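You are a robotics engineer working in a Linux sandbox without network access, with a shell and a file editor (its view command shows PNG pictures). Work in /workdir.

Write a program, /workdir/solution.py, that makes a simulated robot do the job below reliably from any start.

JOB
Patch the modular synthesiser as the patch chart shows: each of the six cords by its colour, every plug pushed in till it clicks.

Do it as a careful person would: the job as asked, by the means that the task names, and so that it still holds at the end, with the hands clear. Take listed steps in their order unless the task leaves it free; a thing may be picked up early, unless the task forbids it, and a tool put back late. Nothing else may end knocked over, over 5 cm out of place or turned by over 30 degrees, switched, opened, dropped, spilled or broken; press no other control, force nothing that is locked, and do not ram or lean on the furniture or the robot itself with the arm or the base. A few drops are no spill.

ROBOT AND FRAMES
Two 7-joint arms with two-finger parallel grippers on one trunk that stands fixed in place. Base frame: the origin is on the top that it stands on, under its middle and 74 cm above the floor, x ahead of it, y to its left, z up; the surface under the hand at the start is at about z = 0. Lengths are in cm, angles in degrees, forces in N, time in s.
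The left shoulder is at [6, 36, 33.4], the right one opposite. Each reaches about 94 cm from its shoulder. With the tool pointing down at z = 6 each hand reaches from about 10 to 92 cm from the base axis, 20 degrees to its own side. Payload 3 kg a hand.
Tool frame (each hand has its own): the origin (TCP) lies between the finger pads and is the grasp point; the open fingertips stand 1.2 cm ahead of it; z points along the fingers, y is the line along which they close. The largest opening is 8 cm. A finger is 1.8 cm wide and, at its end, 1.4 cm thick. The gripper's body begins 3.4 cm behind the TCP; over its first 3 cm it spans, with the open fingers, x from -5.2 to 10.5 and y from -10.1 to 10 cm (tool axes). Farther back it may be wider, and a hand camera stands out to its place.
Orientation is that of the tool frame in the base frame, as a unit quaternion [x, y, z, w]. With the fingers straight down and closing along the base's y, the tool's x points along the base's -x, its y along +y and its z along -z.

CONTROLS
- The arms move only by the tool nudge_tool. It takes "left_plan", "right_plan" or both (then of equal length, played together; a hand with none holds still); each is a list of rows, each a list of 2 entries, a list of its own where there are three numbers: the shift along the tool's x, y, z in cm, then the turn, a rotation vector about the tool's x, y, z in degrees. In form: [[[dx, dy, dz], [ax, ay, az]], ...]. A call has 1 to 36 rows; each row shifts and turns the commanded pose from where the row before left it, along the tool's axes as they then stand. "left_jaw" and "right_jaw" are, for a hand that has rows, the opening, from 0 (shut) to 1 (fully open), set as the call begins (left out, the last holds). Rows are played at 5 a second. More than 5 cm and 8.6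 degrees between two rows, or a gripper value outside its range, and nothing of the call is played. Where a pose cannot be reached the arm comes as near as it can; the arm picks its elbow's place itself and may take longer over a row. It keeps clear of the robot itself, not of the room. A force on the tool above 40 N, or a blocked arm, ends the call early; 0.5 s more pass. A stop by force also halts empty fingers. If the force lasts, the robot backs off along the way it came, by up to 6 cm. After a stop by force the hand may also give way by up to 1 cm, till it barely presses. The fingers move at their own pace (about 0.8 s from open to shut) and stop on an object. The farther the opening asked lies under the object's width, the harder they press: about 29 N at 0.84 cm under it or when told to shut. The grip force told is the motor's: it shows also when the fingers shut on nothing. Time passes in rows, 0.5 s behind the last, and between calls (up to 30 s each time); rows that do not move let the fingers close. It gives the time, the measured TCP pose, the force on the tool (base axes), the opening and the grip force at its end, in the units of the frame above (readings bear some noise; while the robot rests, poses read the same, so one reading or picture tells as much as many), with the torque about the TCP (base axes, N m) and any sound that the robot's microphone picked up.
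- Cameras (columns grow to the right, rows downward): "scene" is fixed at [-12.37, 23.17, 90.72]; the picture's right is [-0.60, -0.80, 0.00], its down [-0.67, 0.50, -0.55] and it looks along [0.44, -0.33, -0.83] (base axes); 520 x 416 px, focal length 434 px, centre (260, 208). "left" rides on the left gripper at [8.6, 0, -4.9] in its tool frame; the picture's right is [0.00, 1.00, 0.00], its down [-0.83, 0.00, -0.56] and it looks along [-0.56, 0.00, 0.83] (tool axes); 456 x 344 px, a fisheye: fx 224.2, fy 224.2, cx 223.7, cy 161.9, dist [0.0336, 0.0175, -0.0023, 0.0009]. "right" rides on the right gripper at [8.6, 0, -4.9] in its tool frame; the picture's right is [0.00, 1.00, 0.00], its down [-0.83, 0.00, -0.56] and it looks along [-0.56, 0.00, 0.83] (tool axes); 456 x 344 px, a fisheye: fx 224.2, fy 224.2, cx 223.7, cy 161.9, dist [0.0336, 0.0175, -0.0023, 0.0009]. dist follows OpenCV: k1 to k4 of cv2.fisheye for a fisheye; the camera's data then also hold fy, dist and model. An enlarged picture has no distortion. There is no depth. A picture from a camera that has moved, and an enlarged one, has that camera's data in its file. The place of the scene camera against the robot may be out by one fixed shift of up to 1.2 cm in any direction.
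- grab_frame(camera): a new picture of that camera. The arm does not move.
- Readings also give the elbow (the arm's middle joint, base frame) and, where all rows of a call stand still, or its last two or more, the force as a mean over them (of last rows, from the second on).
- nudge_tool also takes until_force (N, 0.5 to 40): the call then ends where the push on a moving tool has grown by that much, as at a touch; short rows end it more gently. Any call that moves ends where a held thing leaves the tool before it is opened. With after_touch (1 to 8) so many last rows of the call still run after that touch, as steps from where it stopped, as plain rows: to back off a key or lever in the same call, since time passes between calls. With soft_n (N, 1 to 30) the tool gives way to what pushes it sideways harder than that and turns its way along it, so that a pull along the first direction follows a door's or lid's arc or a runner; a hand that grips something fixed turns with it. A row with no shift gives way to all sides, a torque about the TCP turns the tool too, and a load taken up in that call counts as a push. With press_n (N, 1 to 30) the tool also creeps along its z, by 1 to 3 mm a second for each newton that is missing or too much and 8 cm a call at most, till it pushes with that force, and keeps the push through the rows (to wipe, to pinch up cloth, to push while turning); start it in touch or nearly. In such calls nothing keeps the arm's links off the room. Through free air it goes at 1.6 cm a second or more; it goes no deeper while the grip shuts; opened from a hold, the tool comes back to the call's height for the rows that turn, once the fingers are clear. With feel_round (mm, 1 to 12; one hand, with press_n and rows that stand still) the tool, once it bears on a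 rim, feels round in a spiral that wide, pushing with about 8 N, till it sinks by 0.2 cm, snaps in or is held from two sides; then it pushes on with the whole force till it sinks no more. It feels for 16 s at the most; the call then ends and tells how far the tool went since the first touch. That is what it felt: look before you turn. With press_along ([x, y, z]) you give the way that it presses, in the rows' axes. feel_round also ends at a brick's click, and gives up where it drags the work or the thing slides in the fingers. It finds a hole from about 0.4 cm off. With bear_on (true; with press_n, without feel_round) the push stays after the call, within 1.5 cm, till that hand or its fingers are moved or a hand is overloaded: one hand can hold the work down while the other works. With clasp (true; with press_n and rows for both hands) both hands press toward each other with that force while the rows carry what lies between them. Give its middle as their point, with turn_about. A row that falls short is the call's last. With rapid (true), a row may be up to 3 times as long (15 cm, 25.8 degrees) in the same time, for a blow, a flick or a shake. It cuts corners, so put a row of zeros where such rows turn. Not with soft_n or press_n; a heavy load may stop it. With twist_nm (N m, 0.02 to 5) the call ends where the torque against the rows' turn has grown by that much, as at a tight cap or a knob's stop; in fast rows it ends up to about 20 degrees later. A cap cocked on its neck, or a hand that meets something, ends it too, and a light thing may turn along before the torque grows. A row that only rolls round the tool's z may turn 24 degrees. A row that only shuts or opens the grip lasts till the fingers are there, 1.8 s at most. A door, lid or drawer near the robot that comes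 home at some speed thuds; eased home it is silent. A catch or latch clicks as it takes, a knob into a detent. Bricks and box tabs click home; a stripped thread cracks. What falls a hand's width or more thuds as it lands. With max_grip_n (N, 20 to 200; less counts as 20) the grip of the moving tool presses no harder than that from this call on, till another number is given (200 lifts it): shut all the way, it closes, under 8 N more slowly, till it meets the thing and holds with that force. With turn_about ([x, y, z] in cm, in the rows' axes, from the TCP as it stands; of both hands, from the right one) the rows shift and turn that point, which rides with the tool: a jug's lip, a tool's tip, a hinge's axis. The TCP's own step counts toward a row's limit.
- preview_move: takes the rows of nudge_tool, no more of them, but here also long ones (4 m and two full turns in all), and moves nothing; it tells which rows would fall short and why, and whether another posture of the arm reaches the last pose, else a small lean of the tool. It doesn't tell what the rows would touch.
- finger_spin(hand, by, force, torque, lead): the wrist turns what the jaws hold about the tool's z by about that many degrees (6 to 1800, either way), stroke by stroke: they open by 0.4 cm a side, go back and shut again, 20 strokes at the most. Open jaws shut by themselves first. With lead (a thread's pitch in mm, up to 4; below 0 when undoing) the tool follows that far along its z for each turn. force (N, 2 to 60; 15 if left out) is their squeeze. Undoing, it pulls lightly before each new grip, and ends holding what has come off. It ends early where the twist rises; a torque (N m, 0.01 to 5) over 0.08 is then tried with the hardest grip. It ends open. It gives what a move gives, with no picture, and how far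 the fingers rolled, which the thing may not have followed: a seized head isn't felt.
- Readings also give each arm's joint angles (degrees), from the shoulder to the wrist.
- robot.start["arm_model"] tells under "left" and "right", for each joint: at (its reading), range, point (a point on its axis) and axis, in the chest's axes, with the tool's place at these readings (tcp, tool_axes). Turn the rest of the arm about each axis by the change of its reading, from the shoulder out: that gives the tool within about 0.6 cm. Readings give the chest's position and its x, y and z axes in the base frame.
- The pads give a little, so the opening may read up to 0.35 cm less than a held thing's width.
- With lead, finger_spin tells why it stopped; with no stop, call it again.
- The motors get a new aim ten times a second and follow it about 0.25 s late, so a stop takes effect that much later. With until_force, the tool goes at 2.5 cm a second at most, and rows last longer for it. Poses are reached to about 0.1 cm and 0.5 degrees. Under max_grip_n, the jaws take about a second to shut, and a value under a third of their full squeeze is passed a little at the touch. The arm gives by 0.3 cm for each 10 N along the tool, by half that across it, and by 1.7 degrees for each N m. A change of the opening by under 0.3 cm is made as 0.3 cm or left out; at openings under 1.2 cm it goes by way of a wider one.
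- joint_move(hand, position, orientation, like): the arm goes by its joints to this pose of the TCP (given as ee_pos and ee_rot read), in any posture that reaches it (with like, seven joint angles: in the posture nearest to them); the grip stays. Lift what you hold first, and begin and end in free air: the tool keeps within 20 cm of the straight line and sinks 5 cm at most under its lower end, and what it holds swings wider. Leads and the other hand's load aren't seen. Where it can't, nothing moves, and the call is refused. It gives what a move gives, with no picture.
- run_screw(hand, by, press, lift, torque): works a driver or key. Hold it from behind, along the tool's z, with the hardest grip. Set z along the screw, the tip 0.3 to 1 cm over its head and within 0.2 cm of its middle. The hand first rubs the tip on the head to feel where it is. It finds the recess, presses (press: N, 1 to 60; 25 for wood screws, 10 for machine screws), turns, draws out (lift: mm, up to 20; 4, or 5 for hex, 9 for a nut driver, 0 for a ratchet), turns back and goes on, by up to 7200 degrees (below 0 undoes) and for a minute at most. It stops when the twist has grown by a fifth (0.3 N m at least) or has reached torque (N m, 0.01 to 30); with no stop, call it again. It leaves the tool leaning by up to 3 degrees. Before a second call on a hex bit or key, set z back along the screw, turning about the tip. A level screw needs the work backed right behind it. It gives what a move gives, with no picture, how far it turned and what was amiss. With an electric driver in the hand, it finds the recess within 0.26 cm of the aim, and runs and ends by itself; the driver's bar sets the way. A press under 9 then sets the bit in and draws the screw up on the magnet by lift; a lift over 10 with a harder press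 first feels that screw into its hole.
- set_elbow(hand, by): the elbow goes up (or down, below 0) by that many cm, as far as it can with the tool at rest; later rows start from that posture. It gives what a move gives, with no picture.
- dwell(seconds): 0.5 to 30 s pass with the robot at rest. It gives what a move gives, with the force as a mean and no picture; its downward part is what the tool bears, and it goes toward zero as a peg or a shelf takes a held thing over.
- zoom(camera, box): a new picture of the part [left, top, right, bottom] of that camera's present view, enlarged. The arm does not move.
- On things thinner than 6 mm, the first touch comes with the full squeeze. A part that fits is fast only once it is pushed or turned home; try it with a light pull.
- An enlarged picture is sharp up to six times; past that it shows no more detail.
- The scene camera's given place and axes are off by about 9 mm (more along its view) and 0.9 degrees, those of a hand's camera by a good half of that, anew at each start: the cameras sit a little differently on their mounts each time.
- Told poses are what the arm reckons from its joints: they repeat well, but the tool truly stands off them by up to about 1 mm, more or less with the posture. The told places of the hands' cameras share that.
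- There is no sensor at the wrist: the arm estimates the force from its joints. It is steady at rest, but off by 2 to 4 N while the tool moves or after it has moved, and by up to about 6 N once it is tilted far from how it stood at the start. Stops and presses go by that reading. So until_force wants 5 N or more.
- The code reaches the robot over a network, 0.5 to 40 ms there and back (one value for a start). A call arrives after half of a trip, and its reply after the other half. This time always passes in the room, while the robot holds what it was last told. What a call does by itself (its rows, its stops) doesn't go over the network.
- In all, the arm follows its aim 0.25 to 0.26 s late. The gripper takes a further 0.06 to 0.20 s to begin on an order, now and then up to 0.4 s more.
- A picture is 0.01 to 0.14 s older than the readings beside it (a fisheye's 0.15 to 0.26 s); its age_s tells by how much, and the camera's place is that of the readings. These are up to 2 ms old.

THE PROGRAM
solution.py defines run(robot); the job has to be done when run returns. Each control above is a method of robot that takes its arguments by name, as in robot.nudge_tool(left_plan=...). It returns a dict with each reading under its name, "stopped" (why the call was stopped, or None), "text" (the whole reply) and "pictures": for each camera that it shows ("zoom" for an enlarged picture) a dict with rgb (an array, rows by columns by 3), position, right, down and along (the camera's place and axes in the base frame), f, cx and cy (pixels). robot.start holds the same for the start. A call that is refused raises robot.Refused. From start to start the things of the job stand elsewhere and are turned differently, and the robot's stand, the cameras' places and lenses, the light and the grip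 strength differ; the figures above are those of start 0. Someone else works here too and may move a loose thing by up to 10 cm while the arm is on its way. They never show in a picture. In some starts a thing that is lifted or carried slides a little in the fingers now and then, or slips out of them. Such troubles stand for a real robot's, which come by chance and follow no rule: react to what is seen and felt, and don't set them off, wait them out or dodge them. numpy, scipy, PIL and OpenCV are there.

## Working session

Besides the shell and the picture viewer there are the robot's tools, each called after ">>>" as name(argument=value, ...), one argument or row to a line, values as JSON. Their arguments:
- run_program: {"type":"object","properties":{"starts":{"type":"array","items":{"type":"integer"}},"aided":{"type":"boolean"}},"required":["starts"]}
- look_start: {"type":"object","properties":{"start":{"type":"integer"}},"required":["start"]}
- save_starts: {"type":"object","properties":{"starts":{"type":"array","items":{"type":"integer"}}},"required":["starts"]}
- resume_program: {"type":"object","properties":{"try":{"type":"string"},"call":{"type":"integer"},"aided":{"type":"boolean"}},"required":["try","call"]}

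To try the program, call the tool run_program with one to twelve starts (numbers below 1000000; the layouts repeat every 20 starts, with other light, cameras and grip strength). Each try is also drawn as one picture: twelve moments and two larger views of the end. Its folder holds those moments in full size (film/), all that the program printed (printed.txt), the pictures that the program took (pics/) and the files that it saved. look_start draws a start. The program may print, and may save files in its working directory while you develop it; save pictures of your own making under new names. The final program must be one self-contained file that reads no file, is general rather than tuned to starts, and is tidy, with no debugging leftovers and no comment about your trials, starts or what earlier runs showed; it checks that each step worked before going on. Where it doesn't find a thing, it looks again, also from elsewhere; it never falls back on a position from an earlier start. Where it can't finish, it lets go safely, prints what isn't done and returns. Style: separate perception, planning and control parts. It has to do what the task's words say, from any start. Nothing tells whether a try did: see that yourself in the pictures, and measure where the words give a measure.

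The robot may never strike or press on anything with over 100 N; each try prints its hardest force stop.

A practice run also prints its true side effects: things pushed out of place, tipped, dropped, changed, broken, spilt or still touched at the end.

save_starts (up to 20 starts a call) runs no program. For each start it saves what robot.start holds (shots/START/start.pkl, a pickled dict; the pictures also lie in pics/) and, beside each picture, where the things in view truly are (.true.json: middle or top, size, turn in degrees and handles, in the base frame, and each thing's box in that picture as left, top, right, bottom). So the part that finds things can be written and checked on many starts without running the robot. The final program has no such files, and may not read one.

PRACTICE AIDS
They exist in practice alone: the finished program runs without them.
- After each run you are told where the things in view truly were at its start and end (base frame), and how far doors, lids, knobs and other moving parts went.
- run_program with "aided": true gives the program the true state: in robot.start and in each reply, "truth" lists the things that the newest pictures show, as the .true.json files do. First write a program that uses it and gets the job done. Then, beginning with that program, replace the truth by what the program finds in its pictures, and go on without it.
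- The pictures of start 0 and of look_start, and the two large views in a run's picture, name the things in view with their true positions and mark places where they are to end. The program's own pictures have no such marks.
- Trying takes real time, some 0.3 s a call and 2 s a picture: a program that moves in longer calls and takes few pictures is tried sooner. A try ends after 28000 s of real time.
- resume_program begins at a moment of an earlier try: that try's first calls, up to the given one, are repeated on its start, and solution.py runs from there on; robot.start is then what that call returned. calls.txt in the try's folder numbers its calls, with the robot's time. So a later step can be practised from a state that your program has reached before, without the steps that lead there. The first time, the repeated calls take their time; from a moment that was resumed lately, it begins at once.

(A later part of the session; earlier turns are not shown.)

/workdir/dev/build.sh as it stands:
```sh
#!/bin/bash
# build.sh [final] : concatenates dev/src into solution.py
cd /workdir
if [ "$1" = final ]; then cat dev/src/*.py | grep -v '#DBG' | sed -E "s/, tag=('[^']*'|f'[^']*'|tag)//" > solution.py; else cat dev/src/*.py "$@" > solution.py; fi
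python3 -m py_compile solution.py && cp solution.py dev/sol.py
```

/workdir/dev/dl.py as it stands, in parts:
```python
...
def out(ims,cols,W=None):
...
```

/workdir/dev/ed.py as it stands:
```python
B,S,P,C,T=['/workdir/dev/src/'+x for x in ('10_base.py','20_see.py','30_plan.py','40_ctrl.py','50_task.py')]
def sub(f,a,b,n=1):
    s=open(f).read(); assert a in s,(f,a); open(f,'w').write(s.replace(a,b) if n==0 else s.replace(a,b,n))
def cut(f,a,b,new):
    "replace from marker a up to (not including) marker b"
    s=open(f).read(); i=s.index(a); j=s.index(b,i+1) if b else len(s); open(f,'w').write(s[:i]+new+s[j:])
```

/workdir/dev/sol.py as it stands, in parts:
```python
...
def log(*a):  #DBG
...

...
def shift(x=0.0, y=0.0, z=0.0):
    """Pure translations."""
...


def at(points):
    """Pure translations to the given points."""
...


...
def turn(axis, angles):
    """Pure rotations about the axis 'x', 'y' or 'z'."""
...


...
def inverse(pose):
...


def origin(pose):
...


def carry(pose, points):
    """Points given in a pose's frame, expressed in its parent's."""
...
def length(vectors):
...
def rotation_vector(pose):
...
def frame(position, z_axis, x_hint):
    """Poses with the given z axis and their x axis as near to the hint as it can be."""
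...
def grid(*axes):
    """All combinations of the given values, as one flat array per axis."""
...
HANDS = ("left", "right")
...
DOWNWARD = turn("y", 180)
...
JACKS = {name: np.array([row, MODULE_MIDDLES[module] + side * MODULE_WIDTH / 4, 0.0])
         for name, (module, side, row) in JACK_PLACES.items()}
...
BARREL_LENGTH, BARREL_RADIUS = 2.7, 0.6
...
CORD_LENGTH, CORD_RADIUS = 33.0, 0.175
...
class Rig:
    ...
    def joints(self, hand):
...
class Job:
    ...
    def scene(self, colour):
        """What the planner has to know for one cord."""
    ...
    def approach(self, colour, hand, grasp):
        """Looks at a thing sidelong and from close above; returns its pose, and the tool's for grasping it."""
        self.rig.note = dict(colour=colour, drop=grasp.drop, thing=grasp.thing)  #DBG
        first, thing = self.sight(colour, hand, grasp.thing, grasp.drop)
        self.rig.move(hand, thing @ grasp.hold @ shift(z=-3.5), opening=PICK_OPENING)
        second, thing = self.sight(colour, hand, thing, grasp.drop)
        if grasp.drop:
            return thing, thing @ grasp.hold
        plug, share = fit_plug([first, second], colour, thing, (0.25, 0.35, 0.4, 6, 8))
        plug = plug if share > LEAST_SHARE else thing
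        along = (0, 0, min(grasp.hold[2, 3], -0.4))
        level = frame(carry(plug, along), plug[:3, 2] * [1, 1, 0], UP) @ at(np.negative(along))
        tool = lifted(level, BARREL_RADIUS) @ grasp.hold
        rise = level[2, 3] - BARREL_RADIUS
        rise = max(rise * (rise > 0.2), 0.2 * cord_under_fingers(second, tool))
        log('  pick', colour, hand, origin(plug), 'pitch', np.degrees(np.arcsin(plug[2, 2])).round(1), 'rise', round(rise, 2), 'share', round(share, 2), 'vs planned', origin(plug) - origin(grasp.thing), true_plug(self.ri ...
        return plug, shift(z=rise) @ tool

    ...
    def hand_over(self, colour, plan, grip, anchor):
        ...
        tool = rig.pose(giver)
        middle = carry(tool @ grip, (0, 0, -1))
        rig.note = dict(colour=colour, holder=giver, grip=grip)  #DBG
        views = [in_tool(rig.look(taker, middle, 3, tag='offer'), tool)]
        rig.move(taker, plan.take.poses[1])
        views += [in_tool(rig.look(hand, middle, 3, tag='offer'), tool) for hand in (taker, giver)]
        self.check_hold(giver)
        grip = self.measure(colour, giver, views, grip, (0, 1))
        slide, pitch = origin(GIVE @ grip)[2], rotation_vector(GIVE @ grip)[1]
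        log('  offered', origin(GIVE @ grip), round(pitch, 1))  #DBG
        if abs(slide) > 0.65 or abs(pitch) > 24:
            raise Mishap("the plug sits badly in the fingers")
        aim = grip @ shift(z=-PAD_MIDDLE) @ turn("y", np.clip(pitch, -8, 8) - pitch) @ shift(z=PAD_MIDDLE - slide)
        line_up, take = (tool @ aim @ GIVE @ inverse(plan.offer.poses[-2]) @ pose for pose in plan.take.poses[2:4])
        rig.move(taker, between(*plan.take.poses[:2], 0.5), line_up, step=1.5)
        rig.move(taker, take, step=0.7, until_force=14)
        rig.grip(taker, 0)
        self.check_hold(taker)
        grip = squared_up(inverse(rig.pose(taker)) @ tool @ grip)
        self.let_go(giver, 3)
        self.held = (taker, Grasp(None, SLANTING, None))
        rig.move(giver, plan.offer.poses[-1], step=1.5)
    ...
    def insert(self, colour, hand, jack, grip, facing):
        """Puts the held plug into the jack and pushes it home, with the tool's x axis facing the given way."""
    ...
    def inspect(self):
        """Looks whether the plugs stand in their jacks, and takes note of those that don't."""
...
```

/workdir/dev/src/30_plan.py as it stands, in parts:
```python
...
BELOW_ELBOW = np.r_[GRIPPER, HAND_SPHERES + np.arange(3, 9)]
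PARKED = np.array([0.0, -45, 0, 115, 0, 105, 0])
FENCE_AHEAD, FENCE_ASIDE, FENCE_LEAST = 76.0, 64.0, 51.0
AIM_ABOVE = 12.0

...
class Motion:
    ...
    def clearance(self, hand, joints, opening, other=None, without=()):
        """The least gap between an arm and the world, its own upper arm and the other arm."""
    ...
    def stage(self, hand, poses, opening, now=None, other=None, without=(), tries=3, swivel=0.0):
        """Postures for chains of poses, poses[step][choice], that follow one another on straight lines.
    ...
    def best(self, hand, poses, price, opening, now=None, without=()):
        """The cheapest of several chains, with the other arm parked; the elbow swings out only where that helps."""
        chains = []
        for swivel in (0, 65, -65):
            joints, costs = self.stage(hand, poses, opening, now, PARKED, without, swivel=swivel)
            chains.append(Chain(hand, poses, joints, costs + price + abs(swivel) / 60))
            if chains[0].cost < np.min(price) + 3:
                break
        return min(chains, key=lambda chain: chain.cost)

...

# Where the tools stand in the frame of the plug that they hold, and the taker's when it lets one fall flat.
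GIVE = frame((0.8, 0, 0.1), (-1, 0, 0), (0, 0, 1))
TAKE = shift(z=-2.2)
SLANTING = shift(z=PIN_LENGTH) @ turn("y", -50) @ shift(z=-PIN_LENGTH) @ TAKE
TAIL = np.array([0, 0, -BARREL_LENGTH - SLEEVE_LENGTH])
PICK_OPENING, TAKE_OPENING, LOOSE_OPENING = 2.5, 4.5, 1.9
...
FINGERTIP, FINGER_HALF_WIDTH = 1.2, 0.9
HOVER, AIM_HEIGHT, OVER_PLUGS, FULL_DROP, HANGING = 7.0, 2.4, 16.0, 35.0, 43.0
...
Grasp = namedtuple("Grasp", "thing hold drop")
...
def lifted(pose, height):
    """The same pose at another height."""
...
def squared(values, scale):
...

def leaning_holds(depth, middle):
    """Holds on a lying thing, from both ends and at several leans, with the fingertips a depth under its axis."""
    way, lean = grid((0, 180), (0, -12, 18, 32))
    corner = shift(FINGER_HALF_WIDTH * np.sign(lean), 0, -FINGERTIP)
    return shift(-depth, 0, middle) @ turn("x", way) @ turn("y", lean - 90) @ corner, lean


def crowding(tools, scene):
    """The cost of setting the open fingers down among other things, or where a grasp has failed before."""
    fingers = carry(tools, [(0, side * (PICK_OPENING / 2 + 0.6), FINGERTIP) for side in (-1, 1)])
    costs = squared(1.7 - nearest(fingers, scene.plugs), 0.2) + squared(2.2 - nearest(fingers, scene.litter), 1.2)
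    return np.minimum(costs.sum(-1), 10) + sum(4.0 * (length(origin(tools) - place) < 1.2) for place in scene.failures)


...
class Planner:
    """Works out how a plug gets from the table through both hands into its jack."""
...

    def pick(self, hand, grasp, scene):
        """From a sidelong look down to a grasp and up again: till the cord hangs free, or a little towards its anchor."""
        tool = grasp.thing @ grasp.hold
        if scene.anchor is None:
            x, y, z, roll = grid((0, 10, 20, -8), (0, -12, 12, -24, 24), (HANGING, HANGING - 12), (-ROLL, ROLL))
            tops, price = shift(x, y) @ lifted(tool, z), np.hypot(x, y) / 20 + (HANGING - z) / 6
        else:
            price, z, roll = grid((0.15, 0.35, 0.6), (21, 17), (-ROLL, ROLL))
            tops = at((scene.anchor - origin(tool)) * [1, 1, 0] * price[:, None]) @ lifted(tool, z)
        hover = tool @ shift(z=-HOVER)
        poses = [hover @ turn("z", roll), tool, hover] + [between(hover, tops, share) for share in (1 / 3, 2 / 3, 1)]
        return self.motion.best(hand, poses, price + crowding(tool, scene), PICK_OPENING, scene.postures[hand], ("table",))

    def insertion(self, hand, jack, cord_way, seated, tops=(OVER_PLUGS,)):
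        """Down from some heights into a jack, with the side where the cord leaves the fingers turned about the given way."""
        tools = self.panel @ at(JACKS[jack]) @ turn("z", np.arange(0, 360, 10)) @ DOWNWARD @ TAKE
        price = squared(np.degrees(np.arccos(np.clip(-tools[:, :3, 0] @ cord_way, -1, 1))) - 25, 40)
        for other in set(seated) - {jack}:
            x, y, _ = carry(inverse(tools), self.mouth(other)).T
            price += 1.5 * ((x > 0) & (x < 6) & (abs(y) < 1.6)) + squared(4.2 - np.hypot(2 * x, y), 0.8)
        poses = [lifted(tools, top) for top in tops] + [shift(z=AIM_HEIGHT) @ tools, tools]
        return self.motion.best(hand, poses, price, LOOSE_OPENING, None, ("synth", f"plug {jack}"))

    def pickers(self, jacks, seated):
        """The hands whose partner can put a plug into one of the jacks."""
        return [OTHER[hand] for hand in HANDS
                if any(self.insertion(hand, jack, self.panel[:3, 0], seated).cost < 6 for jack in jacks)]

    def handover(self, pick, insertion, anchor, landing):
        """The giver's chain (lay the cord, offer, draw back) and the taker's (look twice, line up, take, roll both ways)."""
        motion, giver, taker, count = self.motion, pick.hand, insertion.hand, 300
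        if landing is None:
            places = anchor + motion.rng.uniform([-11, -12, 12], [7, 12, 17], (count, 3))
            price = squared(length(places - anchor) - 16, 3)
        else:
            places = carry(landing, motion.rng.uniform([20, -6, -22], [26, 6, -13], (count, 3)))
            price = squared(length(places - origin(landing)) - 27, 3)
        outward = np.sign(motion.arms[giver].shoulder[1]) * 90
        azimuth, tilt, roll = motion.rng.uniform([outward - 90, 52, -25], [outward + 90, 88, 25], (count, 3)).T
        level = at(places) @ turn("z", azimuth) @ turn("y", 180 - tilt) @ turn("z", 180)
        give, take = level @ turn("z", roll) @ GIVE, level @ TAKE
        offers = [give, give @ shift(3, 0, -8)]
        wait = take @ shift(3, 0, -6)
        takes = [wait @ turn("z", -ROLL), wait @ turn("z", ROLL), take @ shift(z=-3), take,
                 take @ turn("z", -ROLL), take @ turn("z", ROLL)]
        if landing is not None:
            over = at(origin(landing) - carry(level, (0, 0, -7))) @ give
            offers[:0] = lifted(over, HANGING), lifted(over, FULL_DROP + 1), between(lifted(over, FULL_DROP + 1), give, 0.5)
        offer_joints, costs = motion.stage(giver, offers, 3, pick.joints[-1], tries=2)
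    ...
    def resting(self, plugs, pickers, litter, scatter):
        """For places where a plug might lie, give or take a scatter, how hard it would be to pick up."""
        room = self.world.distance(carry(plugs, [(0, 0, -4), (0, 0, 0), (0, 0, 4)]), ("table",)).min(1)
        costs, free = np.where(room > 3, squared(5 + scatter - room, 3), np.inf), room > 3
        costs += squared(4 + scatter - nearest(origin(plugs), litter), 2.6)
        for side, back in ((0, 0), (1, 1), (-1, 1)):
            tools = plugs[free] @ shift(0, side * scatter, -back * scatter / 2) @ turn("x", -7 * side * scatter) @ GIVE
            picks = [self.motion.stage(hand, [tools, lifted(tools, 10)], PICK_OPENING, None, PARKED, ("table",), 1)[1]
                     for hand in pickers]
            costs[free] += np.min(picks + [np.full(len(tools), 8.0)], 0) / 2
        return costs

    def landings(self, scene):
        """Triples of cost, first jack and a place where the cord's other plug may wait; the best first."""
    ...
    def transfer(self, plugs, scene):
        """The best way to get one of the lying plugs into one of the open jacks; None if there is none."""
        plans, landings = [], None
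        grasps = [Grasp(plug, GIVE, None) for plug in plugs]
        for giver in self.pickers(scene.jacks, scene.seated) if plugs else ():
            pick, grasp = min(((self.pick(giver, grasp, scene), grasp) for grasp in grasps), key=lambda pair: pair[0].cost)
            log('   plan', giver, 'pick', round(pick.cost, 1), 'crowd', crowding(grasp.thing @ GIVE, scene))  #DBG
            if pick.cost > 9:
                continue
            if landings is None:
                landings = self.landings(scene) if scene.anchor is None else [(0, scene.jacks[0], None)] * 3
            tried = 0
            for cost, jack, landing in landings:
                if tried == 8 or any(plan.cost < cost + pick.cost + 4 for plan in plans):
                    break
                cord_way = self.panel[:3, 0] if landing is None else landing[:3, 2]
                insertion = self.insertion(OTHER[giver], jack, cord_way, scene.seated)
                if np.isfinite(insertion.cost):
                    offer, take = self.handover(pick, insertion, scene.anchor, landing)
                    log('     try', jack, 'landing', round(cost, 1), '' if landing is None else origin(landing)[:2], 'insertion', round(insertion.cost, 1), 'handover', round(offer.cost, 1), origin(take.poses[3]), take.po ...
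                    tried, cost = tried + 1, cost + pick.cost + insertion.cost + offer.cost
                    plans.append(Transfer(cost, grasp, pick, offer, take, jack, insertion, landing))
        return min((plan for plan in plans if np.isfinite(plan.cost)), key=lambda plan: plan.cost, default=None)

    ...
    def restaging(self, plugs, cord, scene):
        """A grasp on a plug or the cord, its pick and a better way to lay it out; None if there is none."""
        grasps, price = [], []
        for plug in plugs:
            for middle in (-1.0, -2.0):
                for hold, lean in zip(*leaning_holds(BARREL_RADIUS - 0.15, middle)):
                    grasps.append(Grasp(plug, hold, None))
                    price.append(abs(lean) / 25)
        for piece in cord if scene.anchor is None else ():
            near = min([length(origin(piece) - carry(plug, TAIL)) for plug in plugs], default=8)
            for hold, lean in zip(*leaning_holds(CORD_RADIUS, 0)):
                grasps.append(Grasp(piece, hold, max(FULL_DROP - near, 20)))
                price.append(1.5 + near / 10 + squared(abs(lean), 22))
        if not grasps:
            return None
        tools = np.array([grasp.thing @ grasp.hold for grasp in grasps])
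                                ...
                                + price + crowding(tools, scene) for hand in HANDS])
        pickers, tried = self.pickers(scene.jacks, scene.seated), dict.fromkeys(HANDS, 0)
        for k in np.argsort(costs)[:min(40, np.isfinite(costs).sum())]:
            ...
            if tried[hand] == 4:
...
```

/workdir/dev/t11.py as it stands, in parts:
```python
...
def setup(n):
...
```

```bash
cd /workdir/dev; python3 - <<'E'
from ed import *
sub(P,"cord_way, -1, 1))) - 25, 40)","cord_way, -1, 1))) - 25, 75)")
sub(P,"seated).cost < 6 for jack","seated).cost < 9 for jack")
E
./build.sh; cat > t13.py <<'E'
from t11 import *
m,panel,chart=setup(1); pl=Planner(m,panel); arm=m.arms['left']
for j in ('AMPLIFIER LEVEL','FILTER INPUT'):
    c=pl.insertion('left',j,panel[:3,0],{}); print(c.cost,c.joints.round())
    tools = panel @ at(JACKS[j]) @turn("z", np.arange(0, 360, 10)) @ DOWNWARD @ TAKE
    for sw in (65,90):
      for z in (7.2,10,16):
        J,c=m.stage('left',[lifted(tools,z)],1.9,None,PARKED,('synth',),swivel=sw); print(sw,z,np.isfinite(c).sum(),c.min().round(1),J[0,c.argmin()].round(),m.clearance('left',J[:,c.argmin()],2,PARKED,('synth',)))
E
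python3 t13.py
```

```text
inf [[0. 0. 0. 0. 0. 0. 0.]
 [0. 0. 0. 0. 0. 0. 0.]
 [0. 0. 0. 0. 0. 0. 0.]]
65 7.2 5 1.8 [ 36.  68.  57.  83. -60.  63. -45.] [0.36]
65 10 0 inf [0. 0. 0. 0. 0. 0. 0.] [4.2]
65 16 0 inf [0. 0. 0. 0. 0. 0. 0.] [4.2]
90 7.2 6 1.7 [ 39.  64.  53.  83. -55.  61. -96.] [0.34]
90 10 4 2.2 [ 31.  75.  71.  82. -72.  74. -82.] [0.35]
90 16 0 inf [0. 0. 0. 0. 0. 0. 0.] [4.2]
2.1922297079754336 [[  36.   38.   45.  104.  -33.   52. -194.]
 [  39.   44.   40.  104.  -38.   47. -191.]
 [  41.   46.   38.  103.  -39.   45. -191.]]
65 7.2 14 0.5 [ 32.  52.  49. 102. -51.  50.  -5.] [1.61]
65 10 9 0.9 [ 25.  57.  59. 102. -58.  58. -52.] [1.3]
65 16 10 1.4 [ 25.  48.  60. 103. -48.  59.  94.] [0.84]
90 7.2 15 0.4 [ 36.  49.  44. 102. -46.  48. -37.] [1.51]
90 10 15 0.8 [ 28.  54.  56. 102. -54.  56. -83.] [1.3]
90 16 15 1.1 [ 25.  47.  59. 103. -48.  59. -86.] [1.15]
```

```bash
cd /workdir/dev; python3 - <<'E'
from ed import *
sub(P,'''GIVE = frame((0.8, 0, 0.1), (-1, 0, 0), (0, 0, 1))
''','''GIVE = frame((0.8, 0, 0.1), (-1, 0, 0), (0, 0, 1))
GIVES = ((GIVE, 0.0), (shift(-0.15, 0, -0.8) @ turn("y", -10) @ shift(0.4, 0, 0.8) @ GIVE, 1.0),
         (shift(-0.42, 0, -0.7) @ turn("y", 8) @ shift(0.4, 0, 0.8) @ GIVE, 1.0))
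''')
sub(P,"# Where the tools stand in the frame of the plug that they hold, and the taker's when it lets one fall flat.","""# Where the tools stand in the frame of the plug that they hold: the giver upright or, at a cost, leaning a little;
# the taker lengthwise; and the taker when it lets a plug fall flat.""")
sub(P,'def handover(self, pick, insertion, anchor, landing):','def handover(self, pick, hold, insertion, anchor, landing):')
sub(P,'level @ turn("z", roll) @ GIVE, level @ TAKE','level @ turn("z", roll) @ hold, level @ TAKE')
sub(P,'self.handover(pick, insertion,','self.handover(pick, grasp.hold, insertion,')
cut(P,'''            tools = plugs[free] @ shift(0, side''','''        return costs

    def landings''','''            places = plugs[free] @ shift(0, side * scatter, -back * scatter / 2) @ turn("x", -7 * side * scatter)
            least = np.full(len(places), 8.0)
            for hand in pickers:
                for hold, price in GIVES:
                    tools = places[least > price + 0.5] @ hold
                    picks = self.motion.stage(hand, [tools, tools @ shift(z=-HOVER)], PICK_OPENING, None, PARKED, ("table",), 1)[1]
                    least[least > price + 0.5] = np.minimum(least[least > price + 0.5], picks + price)
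            costs[free] += least / 2
''')
cut(P,'''        grasps = [Grasp(plug, GIVE, None) for plug in plugs]''','''            log('   plan', giver''','''        grasps = [(Grasp(plug, hold, None), price) for plug in plugs for hold, price in GIVES]
        for giver in self.pickers(scene.jacks, scene.seated) if plugs else ():
            pick, grasp = min(((self.pick(giver, grasp, scene, price), grasp) for grasp, price in grasps),
                              key=lambda pair: pair[0].cost)
''')
sub(P,'def pick(self, hand, grasp, scene):','def pick(self, hand, grasp, scene, extra=0.0):')
sub(P,'price + crowding(tool, scene), PICK_OPENING, scene.postures[hand], ("table",))','price + extra + crowding(tool, scene), PICK_OPENING, scene.postures[hand], ("table",))')
sub(P,"'crowd', crowding(grasp.thing @ GIVE, scene))","'crowd', crowding(grasp.thing @ GIVE, scene), 'lean', rotation_vector(inverse(GIVE) @ grasp.hold)[1].round())")
sub(T,'slide, pitch = origin(GIVE @ grip)[2],','slide, pitch = origin(plan.grasp.hold @ grip)[2],')
sub(T,'np.clip(pitch, -8, 8) - pitch)','np.clip(pitch, -8, 14) - pitch)')
sub(T,'(tool @ aim @ GIVE @ inverse(plan.offer.poses[-2])','(tool @ aim @ plan.grasp.hold @ inverse(plan.offer.poses[-2])')
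sub(T,'along = (0, 0, min(grasp.hold[2, 3], -0.4))','along = (0, 0, min(carry(grasp.hold, (0, 0, 0.8))[2], -0.4))')
E
./build.sh; python3 - <<'E'
import sys;sys.path.insert(0,'/workdir/dev')
from dl import *
ims=[cv2.imread(f) for n in (11,6,10) for f in sorted(glob.glob(f'/workdir/shots/{n}/pics/*.png')) if 'left' not in f]
out(ims,4,400)
E
```

```text
(no output)
```

View /workdir/tmp/a.png

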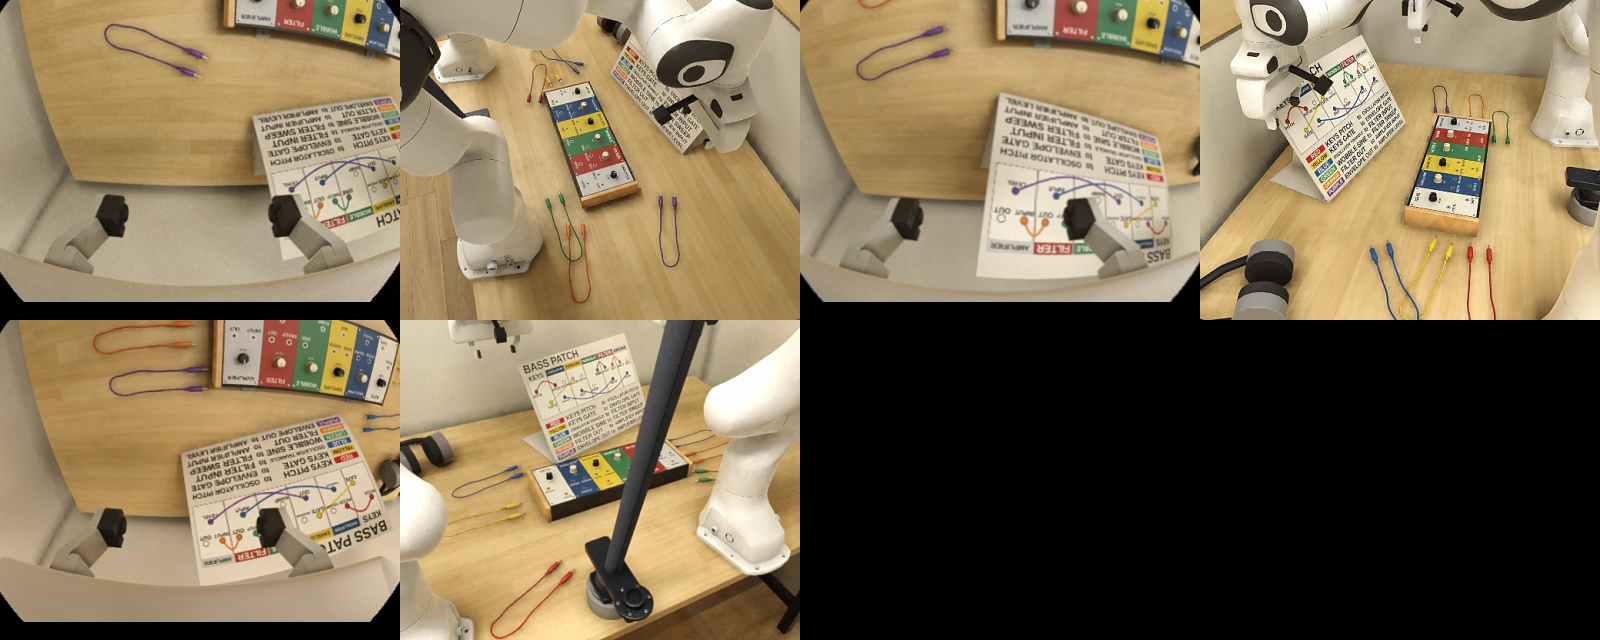

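```bash
cd /workdir/dev; python3 - <<'E'
from ed import *
cut(P,'def leaning_holds(','def crowding(','''def leaning_holds(depth, middle, skews):
    """Holds on a lying thing from both ends, leaning and skew, with the fingertips a depth under its axis; their costs."""
    way, skew, lean = grid((0, 180), skews, (0, -12, 16, 30, 42))
    corner = shift(FINGER_HALF_WIDTH * np.sign(lean), 0, -FINGERTIP)
    holds = shift(-depth, 0, middle) @ turn("x", way + skew) @ turn("y", lean - 90) @ corner
    return zip(holds, squared(abs(lean), 26) + abs(skew) / 25)


''')
cut(P,'''        grasps, price = [], []
''','''        pickers, tried =''','''        options = [(Grasp(plug, hold, None), price) for plug in plugs for middle in (-1.0, -2.0)
                   for hold, price in leaning_holds(BARREL_RADIUS - 0.15, middle, (0,))]
        for piece in cord if scene.anchor is None else ():
            near = min([length(origin(piece) - carry(plug, TAIL)) for plug in plugs], default=8)
            options += [(Grasp(piece, hold, max(FULL_DROP - near, 20)), price + 1.5 + near / 10)
                        for hold, price in leaning_holds(CORD_RADIUS, 0, (0, -32, 32))]
        if not options:
            return None
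        grasps, price = zip(*options)
        tools = np.array([grasp.thing @ grasp.hold for grasp in grasps])
        costs = np.concatenate([np.min([self.motion.stage(hand, [tools @ shift(z=-HOVER), tools], PICK_OPENING, None, PARKED,
                                                          ("table",), 2, swivel)[1] + cost for swivel, cost in SWIVELS], 0)
                                + price + crowding(tools, scene) for hand in HANDS])
''')
sub(P,'''        for swivel in (0, 65, -65):''','''        for swivel, cost in SWIVELS:''')
sub(P,'costs + price + abs(swivel) / 60))','costs + price + cost))')
sub(P,'''PARKED = np.array([0.0, -45, 0, 115, 0, 105, 0])
''','''PARKED = np.array([0.0, -45, 0, 115, 0, 105, 0])
SWIVELS = ((0, 0.0), (80, 1.0), (-80, 1.0))
''')
E
./build.sh; cd ../tmp/m; (timeout 570 python3 ../../dev/t2.py 0 1 6 0 2 5 7 8 9 3 > a.txt 2>&1 & timeout 570 python3 ../../dev/t2.py 0 10 11 14 13 17 18 19 12 > b.txt 2>&1; wait); cat a.txt b.txt | cut -c1-300
```

```text
1 -16.0 (rc1) r10 r9 | (rb1) r10 r10 | [trhfs(or] (rc2) r2 r3 | (rb1) r4 r4 | (rc4) l5 r7 | r20 (lb13) UNPLUG (lb2) (rb1) (rb1) r22 | ['purple'] sim 1234 cpu 41
6 -5.0 (lc7) r10 l5 | l10 l9 | r3 r4 | (rb2) r5 r3 | (rb2) r3 r3 | r5 r5 | [] sim 972 cpu 24
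0 -16.0 (rc1) r3 r3 | (rb2) r5 r4 | r4 r3 | (rb2) r3 r3 | r3 r4 | r8 r4 | [] sim 973 cpu 22
2 13.0 l7 r3 | (lb1) l3 l4 | (lc3) l3 l4 | r15 l4 | (lc3) l5 l4 | r5 l3 | [] sim 968 cpu 24
5 -18.0 (rc0) r5 r4 | (rb2) r4 r4 | r2 r3 | r3 r3 | (lb1) r3 r4 | r5 r3 | [] sim 956 cpu 21
7 -6.0 (lc5) l6 r3 | l10 r3 | (rc4) r7 r4 | r4 r3 | (rb1) r2 r3 | r5 r3 | [] sim 962 cpu 28
8 -16.0 (rc0) r3 r3 | (rb1) r3 r3 | (rc2) r4 r4 | (rc1) r3 r3 | (lb2) r2 r4 | r5 r3 | [] sim 1035 cpu 29
9 -16.0 (rc1) r2 r3 | (rc2) r3 r3 | (rb1) r2 r3 | r3 r3 | r3 r3 | r5 r3 | [] sim 952 cpu 22
3 -19.0 (rc1) r4 r3 | (rb1) r3 r3 | l6 r2 | r4 r4 | r3 r4 | r4 r2 | [] sim 918 cpu 23
10 -16.0 (rc1) r5 r3 | r10 r4 | (lc8) r4 r3 | r3 r3 | (rc4) r4 r3 | r4 r3 | [] sim 968 cpu 24
11 -12.0 (rc4) r4 r3 | (rc6) r5 r4 | (rc5) r8 r3 | (lb3) r5 r3 | r2 r3 | r6 r3 | [] sim 1001 cpu 26
14 12.0 (lc8) r6 l4 | r7 l4 | (lc6) l8 (lb2) l5 | (rb3) l6 (lb3) l5 | l5 l3 | r5 l4 | [] sim 1030 cpu 23
13 -16.0 (rc1) r7 l8 | (rb1) r4 r3 | (rc2) r5 r4 | (rc1) r3 r3 | (lc2) r4 r4 | (rc1) r3 r3 | [] sim 1094 cpu 35
17 -16.0 (rc2) r4 r4 | (rb2) r6 r4 | (rc4) r3 r3 | (lb1) r3 r3 | r2 r4 | r6 r5 | [] sim 1018 cpu 25
18 -5.0 (rc8) [nhcti] [nhcti] [nhcti] [nhcti] [nhcti] | l10 r3 | (rc5) r5 r3 | (rb3) l3 r3 | r4 r3 | r5 l4 | ['green'] sim 856 cpu 27
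19 -6.0 (lc7) r10 (lb2) l9 | l16 (lb2) r4 | r5 r3 | (rb6) r9 r3 | r3 r3 | r5 l4 | [] sim 998 cpu 29
12 -20.0 (rc2) r6 r3 | (rb2) r5 r4 | (lc4) r4 r3 | r5 r4 | r2 r5 | r8 r3 | [] sim 978 cpu 28
```

```bash
cd /workdir; df -h . | tail -1; du -sh runs
```

```text
/dev/vda        252G  2.0G   80G   3% /
591M	runs
```

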